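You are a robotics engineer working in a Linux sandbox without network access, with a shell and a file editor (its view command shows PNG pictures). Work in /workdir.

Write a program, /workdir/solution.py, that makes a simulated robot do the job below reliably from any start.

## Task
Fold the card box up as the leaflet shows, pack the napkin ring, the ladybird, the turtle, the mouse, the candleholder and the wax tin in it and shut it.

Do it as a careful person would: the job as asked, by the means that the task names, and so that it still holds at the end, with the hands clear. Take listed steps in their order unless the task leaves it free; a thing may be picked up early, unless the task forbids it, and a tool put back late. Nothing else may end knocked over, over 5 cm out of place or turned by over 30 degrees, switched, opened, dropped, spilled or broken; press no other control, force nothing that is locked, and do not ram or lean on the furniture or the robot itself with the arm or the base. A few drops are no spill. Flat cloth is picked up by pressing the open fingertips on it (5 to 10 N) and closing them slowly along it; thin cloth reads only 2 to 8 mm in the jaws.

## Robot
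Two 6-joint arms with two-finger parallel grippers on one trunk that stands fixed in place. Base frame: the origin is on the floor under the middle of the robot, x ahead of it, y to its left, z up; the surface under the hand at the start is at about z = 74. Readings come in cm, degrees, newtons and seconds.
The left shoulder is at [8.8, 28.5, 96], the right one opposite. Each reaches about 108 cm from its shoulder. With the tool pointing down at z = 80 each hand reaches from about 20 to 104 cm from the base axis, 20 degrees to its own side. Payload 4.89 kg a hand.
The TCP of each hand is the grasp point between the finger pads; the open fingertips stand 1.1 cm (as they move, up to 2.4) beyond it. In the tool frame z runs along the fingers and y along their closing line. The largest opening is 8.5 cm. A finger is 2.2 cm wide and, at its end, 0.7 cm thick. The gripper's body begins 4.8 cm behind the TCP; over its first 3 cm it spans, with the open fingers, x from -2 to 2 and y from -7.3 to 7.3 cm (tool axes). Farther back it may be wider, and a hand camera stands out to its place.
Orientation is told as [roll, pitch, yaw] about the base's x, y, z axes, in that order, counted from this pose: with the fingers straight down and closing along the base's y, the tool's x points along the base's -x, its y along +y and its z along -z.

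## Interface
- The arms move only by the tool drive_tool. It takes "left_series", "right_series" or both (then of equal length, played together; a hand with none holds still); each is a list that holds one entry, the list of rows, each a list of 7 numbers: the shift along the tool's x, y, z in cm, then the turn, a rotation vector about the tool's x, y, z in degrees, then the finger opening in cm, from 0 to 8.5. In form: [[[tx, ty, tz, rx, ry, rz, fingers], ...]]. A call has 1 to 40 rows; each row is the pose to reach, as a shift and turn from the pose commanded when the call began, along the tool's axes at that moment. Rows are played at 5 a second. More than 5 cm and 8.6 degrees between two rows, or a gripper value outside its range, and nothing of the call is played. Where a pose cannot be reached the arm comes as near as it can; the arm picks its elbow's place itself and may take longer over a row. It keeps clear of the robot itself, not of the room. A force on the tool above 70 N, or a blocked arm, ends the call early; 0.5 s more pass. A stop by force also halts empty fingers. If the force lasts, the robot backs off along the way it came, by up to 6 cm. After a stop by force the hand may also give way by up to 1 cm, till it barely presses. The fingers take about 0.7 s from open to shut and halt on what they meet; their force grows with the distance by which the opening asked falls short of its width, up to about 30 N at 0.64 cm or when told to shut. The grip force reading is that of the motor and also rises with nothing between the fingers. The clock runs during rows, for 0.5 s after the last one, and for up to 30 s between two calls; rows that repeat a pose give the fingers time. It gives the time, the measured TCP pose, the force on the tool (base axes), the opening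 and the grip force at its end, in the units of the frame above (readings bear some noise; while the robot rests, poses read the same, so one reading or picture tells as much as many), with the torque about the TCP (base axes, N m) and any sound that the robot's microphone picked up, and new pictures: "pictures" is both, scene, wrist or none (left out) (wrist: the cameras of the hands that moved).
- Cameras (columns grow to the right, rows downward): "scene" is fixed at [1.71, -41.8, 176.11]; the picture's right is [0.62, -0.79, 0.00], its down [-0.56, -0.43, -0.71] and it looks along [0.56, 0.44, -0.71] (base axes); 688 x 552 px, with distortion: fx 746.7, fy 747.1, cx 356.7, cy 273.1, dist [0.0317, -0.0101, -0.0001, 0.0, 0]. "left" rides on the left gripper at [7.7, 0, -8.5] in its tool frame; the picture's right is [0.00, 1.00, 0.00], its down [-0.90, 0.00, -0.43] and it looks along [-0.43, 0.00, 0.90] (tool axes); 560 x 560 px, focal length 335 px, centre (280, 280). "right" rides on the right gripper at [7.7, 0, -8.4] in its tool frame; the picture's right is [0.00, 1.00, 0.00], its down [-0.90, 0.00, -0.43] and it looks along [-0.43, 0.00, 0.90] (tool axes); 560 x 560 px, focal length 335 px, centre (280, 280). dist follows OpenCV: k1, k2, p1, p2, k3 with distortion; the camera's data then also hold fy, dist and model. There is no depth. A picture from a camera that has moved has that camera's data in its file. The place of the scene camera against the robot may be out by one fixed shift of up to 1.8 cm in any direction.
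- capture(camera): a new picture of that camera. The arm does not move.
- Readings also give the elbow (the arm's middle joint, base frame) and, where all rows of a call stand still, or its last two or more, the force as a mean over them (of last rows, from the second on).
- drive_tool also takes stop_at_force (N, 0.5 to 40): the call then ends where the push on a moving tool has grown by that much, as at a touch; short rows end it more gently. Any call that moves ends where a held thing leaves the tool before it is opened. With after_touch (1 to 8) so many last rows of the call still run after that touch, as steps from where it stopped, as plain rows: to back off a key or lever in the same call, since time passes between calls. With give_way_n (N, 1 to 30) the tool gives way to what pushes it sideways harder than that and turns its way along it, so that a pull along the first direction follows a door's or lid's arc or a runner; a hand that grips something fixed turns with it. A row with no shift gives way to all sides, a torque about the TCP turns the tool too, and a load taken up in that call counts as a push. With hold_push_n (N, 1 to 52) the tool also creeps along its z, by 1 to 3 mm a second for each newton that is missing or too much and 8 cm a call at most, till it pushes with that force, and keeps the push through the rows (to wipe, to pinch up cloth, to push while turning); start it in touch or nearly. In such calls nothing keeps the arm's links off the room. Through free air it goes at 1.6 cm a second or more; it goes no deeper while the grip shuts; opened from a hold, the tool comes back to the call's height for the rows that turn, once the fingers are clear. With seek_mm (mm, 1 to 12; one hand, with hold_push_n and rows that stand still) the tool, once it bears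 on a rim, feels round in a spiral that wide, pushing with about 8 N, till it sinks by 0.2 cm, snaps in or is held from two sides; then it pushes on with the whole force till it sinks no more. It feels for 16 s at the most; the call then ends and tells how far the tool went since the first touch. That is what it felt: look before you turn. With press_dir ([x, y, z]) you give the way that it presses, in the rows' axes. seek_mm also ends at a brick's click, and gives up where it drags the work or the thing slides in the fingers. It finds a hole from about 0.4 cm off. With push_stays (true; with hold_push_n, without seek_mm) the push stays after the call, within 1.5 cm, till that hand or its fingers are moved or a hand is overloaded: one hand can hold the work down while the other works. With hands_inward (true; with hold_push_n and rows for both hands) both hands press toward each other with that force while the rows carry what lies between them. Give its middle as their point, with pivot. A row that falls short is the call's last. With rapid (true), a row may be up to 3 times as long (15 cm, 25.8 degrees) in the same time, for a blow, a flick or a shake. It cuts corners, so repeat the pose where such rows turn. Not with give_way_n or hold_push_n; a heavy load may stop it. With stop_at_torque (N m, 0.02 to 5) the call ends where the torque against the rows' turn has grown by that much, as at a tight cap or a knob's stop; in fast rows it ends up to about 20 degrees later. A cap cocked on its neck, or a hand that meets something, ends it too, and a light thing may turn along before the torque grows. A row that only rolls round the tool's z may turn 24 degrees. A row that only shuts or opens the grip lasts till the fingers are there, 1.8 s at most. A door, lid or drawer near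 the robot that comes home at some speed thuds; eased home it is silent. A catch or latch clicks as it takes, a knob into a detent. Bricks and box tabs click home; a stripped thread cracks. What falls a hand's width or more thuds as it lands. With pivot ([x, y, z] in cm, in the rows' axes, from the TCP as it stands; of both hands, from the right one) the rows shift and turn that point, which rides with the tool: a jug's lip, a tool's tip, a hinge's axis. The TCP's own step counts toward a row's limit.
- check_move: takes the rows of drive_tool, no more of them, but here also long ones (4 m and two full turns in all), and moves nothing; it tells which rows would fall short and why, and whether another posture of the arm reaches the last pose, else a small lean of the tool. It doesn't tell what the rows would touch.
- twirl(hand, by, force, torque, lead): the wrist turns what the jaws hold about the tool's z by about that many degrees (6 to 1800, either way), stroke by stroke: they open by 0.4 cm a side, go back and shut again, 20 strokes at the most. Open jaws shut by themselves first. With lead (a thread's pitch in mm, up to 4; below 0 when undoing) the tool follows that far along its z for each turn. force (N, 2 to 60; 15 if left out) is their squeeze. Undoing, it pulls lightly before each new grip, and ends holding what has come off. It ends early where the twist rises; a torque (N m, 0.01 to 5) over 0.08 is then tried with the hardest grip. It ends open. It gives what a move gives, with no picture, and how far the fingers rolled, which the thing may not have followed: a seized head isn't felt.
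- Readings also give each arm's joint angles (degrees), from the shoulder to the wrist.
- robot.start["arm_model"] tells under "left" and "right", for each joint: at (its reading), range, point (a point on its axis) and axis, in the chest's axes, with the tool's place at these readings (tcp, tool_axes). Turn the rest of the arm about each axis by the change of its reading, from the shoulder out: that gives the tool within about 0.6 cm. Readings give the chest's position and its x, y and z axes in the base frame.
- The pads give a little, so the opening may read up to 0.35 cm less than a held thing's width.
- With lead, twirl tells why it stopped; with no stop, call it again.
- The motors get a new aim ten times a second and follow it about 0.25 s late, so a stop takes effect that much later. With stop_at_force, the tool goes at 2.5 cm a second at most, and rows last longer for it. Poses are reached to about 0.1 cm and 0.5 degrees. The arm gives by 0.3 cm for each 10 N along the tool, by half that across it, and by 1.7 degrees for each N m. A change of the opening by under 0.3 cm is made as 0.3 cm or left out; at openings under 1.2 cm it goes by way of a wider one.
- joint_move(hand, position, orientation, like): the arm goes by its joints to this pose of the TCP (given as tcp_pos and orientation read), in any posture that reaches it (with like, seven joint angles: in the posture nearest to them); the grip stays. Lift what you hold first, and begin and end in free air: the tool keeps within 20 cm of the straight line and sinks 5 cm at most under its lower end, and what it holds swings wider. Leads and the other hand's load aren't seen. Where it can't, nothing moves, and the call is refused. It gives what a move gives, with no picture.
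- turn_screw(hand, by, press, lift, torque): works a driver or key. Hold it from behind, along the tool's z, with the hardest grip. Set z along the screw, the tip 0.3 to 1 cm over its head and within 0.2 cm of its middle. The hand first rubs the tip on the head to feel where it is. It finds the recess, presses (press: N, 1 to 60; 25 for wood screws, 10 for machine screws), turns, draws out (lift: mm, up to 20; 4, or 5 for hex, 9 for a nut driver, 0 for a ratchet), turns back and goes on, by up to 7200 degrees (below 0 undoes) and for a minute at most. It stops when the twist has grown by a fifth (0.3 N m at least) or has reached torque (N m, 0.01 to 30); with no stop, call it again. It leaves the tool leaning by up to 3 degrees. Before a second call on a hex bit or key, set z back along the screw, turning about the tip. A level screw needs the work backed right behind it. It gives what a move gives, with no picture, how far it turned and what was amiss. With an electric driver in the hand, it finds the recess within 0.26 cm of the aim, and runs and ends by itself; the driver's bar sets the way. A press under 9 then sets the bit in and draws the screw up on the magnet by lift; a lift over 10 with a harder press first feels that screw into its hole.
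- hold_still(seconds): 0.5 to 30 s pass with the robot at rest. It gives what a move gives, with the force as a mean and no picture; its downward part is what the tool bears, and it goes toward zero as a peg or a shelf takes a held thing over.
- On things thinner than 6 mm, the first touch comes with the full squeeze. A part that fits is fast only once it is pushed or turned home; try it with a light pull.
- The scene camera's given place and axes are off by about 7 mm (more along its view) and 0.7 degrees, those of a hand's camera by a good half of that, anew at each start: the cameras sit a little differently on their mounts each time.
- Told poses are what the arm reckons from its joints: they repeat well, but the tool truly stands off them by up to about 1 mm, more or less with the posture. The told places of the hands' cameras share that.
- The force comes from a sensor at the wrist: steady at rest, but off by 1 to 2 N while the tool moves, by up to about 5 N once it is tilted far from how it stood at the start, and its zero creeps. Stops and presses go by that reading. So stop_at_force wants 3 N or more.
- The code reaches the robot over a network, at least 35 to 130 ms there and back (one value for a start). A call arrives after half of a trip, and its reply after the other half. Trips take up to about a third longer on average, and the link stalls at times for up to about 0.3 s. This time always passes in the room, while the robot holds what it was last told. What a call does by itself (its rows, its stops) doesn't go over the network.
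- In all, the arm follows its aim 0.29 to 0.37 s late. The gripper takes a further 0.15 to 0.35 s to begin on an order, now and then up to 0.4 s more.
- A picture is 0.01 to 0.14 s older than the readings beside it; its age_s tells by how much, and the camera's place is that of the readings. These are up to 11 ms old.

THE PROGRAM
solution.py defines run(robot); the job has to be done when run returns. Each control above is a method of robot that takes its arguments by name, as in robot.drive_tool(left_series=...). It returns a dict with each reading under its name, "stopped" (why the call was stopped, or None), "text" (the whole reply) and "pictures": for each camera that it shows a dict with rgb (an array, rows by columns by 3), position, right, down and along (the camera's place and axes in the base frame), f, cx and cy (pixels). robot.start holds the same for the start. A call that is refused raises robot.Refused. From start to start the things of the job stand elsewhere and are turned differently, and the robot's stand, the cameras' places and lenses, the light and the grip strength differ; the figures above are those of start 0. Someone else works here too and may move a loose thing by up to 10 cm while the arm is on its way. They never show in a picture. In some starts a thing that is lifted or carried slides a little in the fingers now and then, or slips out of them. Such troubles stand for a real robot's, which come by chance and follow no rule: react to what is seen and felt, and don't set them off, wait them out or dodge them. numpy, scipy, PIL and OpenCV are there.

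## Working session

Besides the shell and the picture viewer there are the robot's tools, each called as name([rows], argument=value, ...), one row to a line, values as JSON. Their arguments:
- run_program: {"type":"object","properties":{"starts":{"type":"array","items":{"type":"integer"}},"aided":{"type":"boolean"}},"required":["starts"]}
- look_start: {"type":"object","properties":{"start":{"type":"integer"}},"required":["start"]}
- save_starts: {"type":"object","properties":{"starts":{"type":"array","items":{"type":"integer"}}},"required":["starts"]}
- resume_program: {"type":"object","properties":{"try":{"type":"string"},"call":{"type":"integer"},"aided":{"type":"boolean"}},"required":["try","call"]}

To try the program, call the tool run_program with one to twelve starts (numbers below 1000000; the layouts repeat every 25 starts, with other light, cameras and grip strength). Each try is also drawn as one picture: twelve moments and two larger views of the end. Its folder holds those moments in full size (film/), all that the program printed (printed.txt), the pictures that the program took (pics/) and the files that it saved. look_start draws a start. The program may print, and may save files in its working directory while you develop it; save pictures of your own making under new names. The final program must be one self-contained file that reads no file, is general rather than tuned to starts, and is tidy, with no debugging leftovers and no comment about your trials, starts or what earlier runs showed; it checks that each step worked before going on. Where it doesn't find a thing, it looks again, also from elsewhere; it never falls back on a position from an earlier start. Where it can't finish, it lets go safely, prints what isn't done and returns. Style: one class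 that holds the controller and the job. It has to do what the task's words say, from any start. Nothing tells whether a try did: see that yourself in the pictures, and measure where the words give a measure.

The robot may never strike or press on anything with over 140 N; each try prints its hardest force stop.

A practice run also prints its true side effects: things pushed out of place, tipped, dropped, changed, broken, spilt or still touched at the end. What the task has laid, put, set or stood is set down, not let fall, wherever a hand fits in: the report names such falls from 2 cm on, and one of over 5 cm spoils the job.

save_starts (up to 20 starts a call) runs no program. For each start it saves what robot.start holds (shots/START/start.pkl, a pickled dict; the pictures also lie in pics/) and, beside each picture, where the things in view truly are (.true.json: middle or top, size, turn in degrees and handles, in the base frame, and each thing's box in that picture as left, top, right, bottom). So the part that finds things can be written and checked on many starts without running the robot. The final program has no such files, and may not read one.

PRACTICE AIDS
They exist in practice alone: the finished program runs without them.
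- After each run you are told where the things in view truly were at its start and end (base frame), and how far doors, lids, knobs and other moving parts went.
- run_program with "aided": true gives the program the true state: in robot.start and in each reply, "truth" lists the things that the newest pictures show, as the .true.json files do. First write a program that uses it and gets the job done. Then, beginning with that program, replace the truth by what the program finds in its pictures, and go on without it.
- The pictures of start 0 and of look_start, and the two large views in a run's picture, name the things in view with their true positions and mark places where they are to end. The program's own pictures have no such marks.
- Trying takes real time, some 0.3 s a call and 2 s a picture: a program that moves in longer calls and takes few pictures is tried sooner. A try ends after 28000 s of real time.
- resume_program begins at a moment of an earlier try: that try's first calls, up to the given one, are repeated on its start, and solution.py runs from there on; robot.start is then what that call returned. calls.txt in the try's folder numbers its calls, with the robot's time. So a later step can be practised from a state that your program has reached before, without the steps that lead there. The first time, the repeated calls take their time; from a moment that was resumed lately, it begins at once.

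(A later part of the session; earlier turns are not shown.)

View /workdir/v/contents.png

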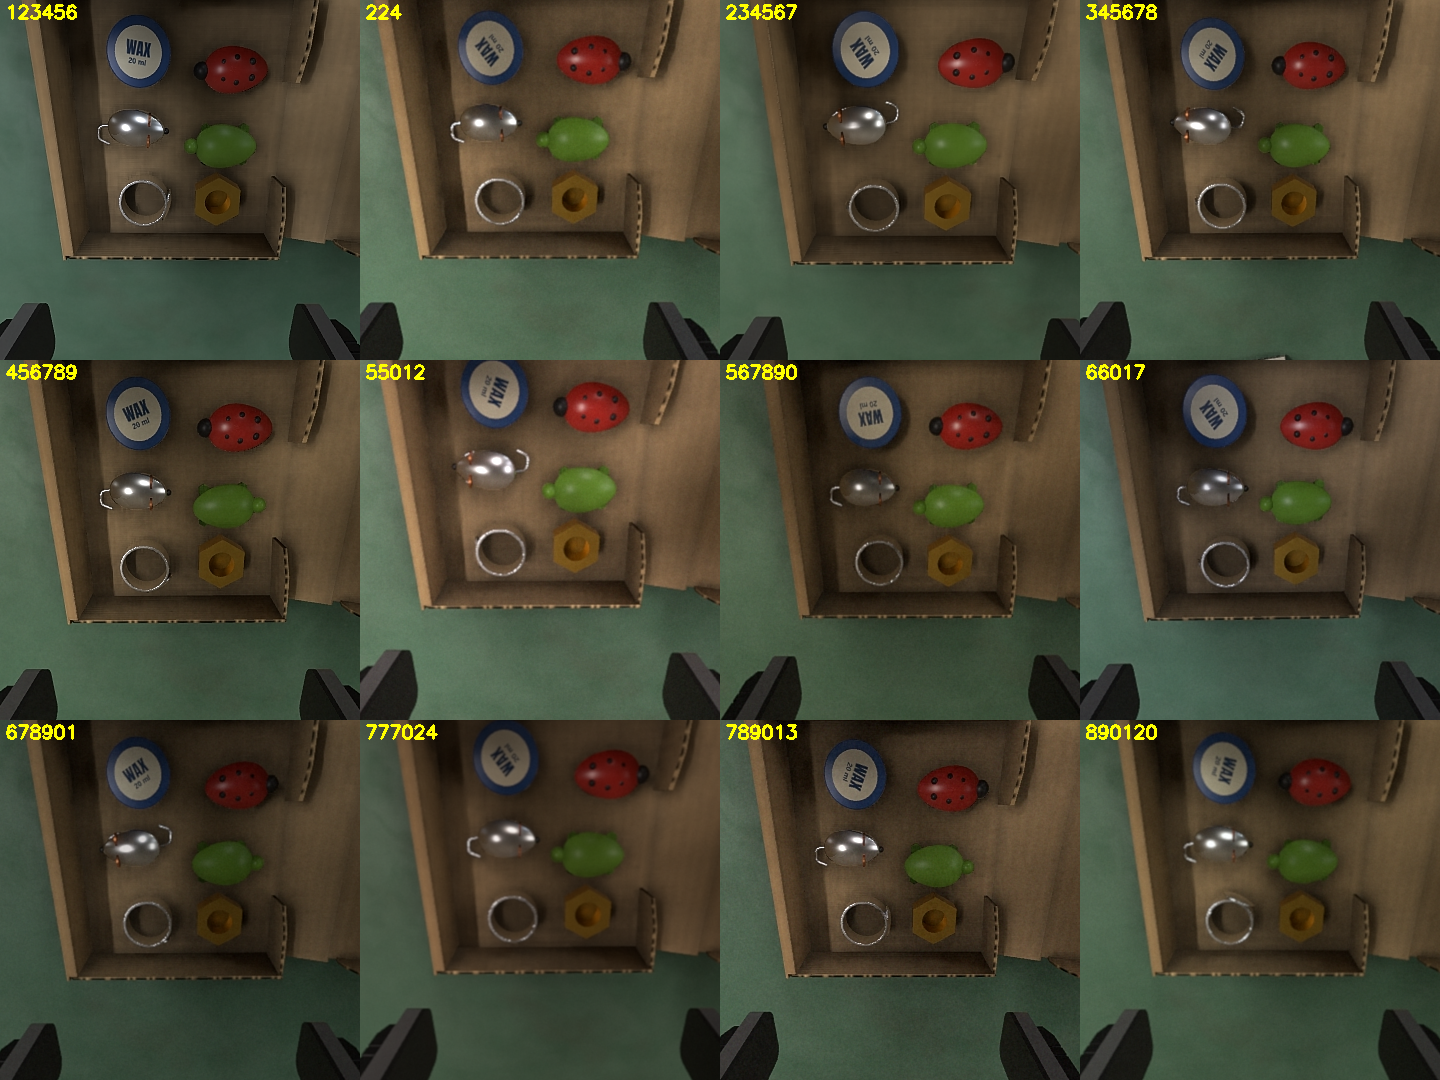

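View /workdir/v/shut.png

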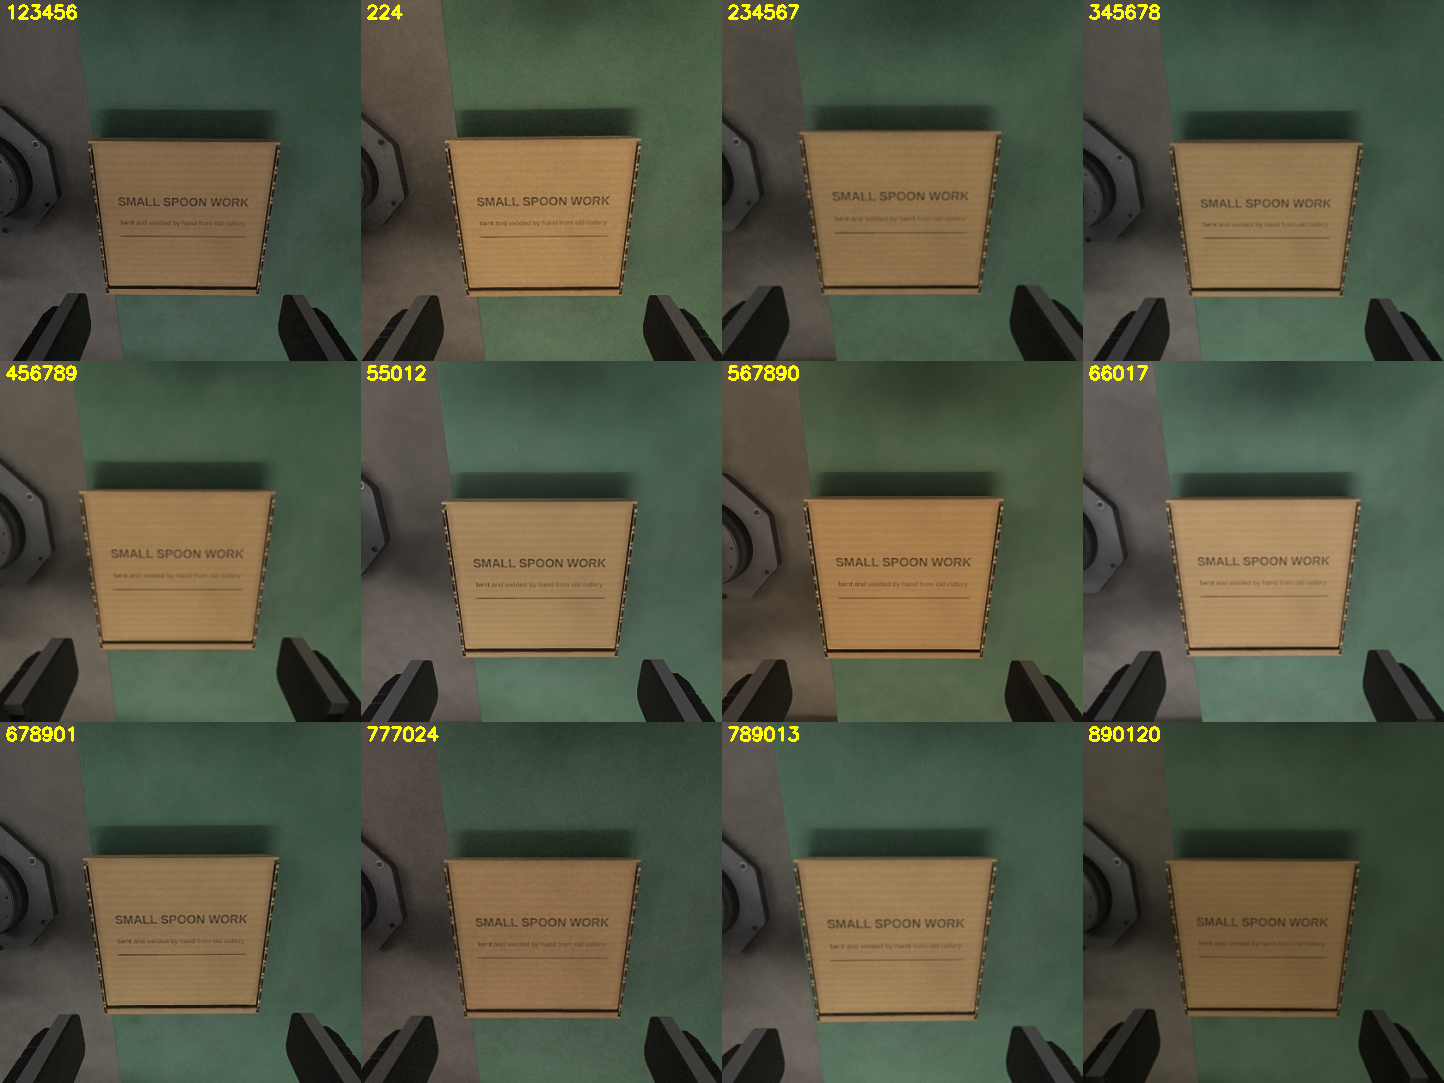

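View /workdir/runs/094_start890120/film.png

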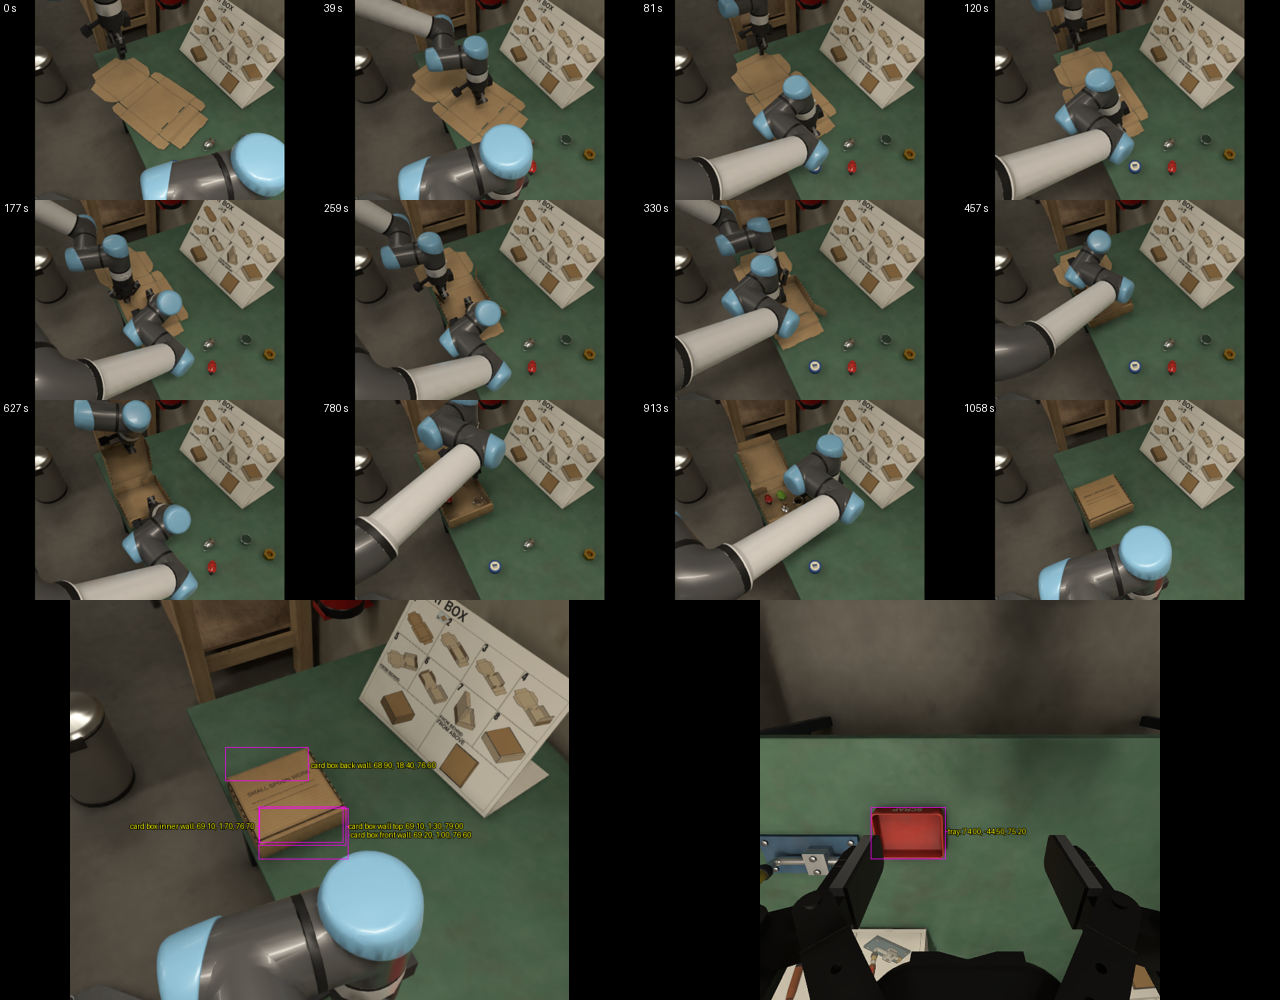

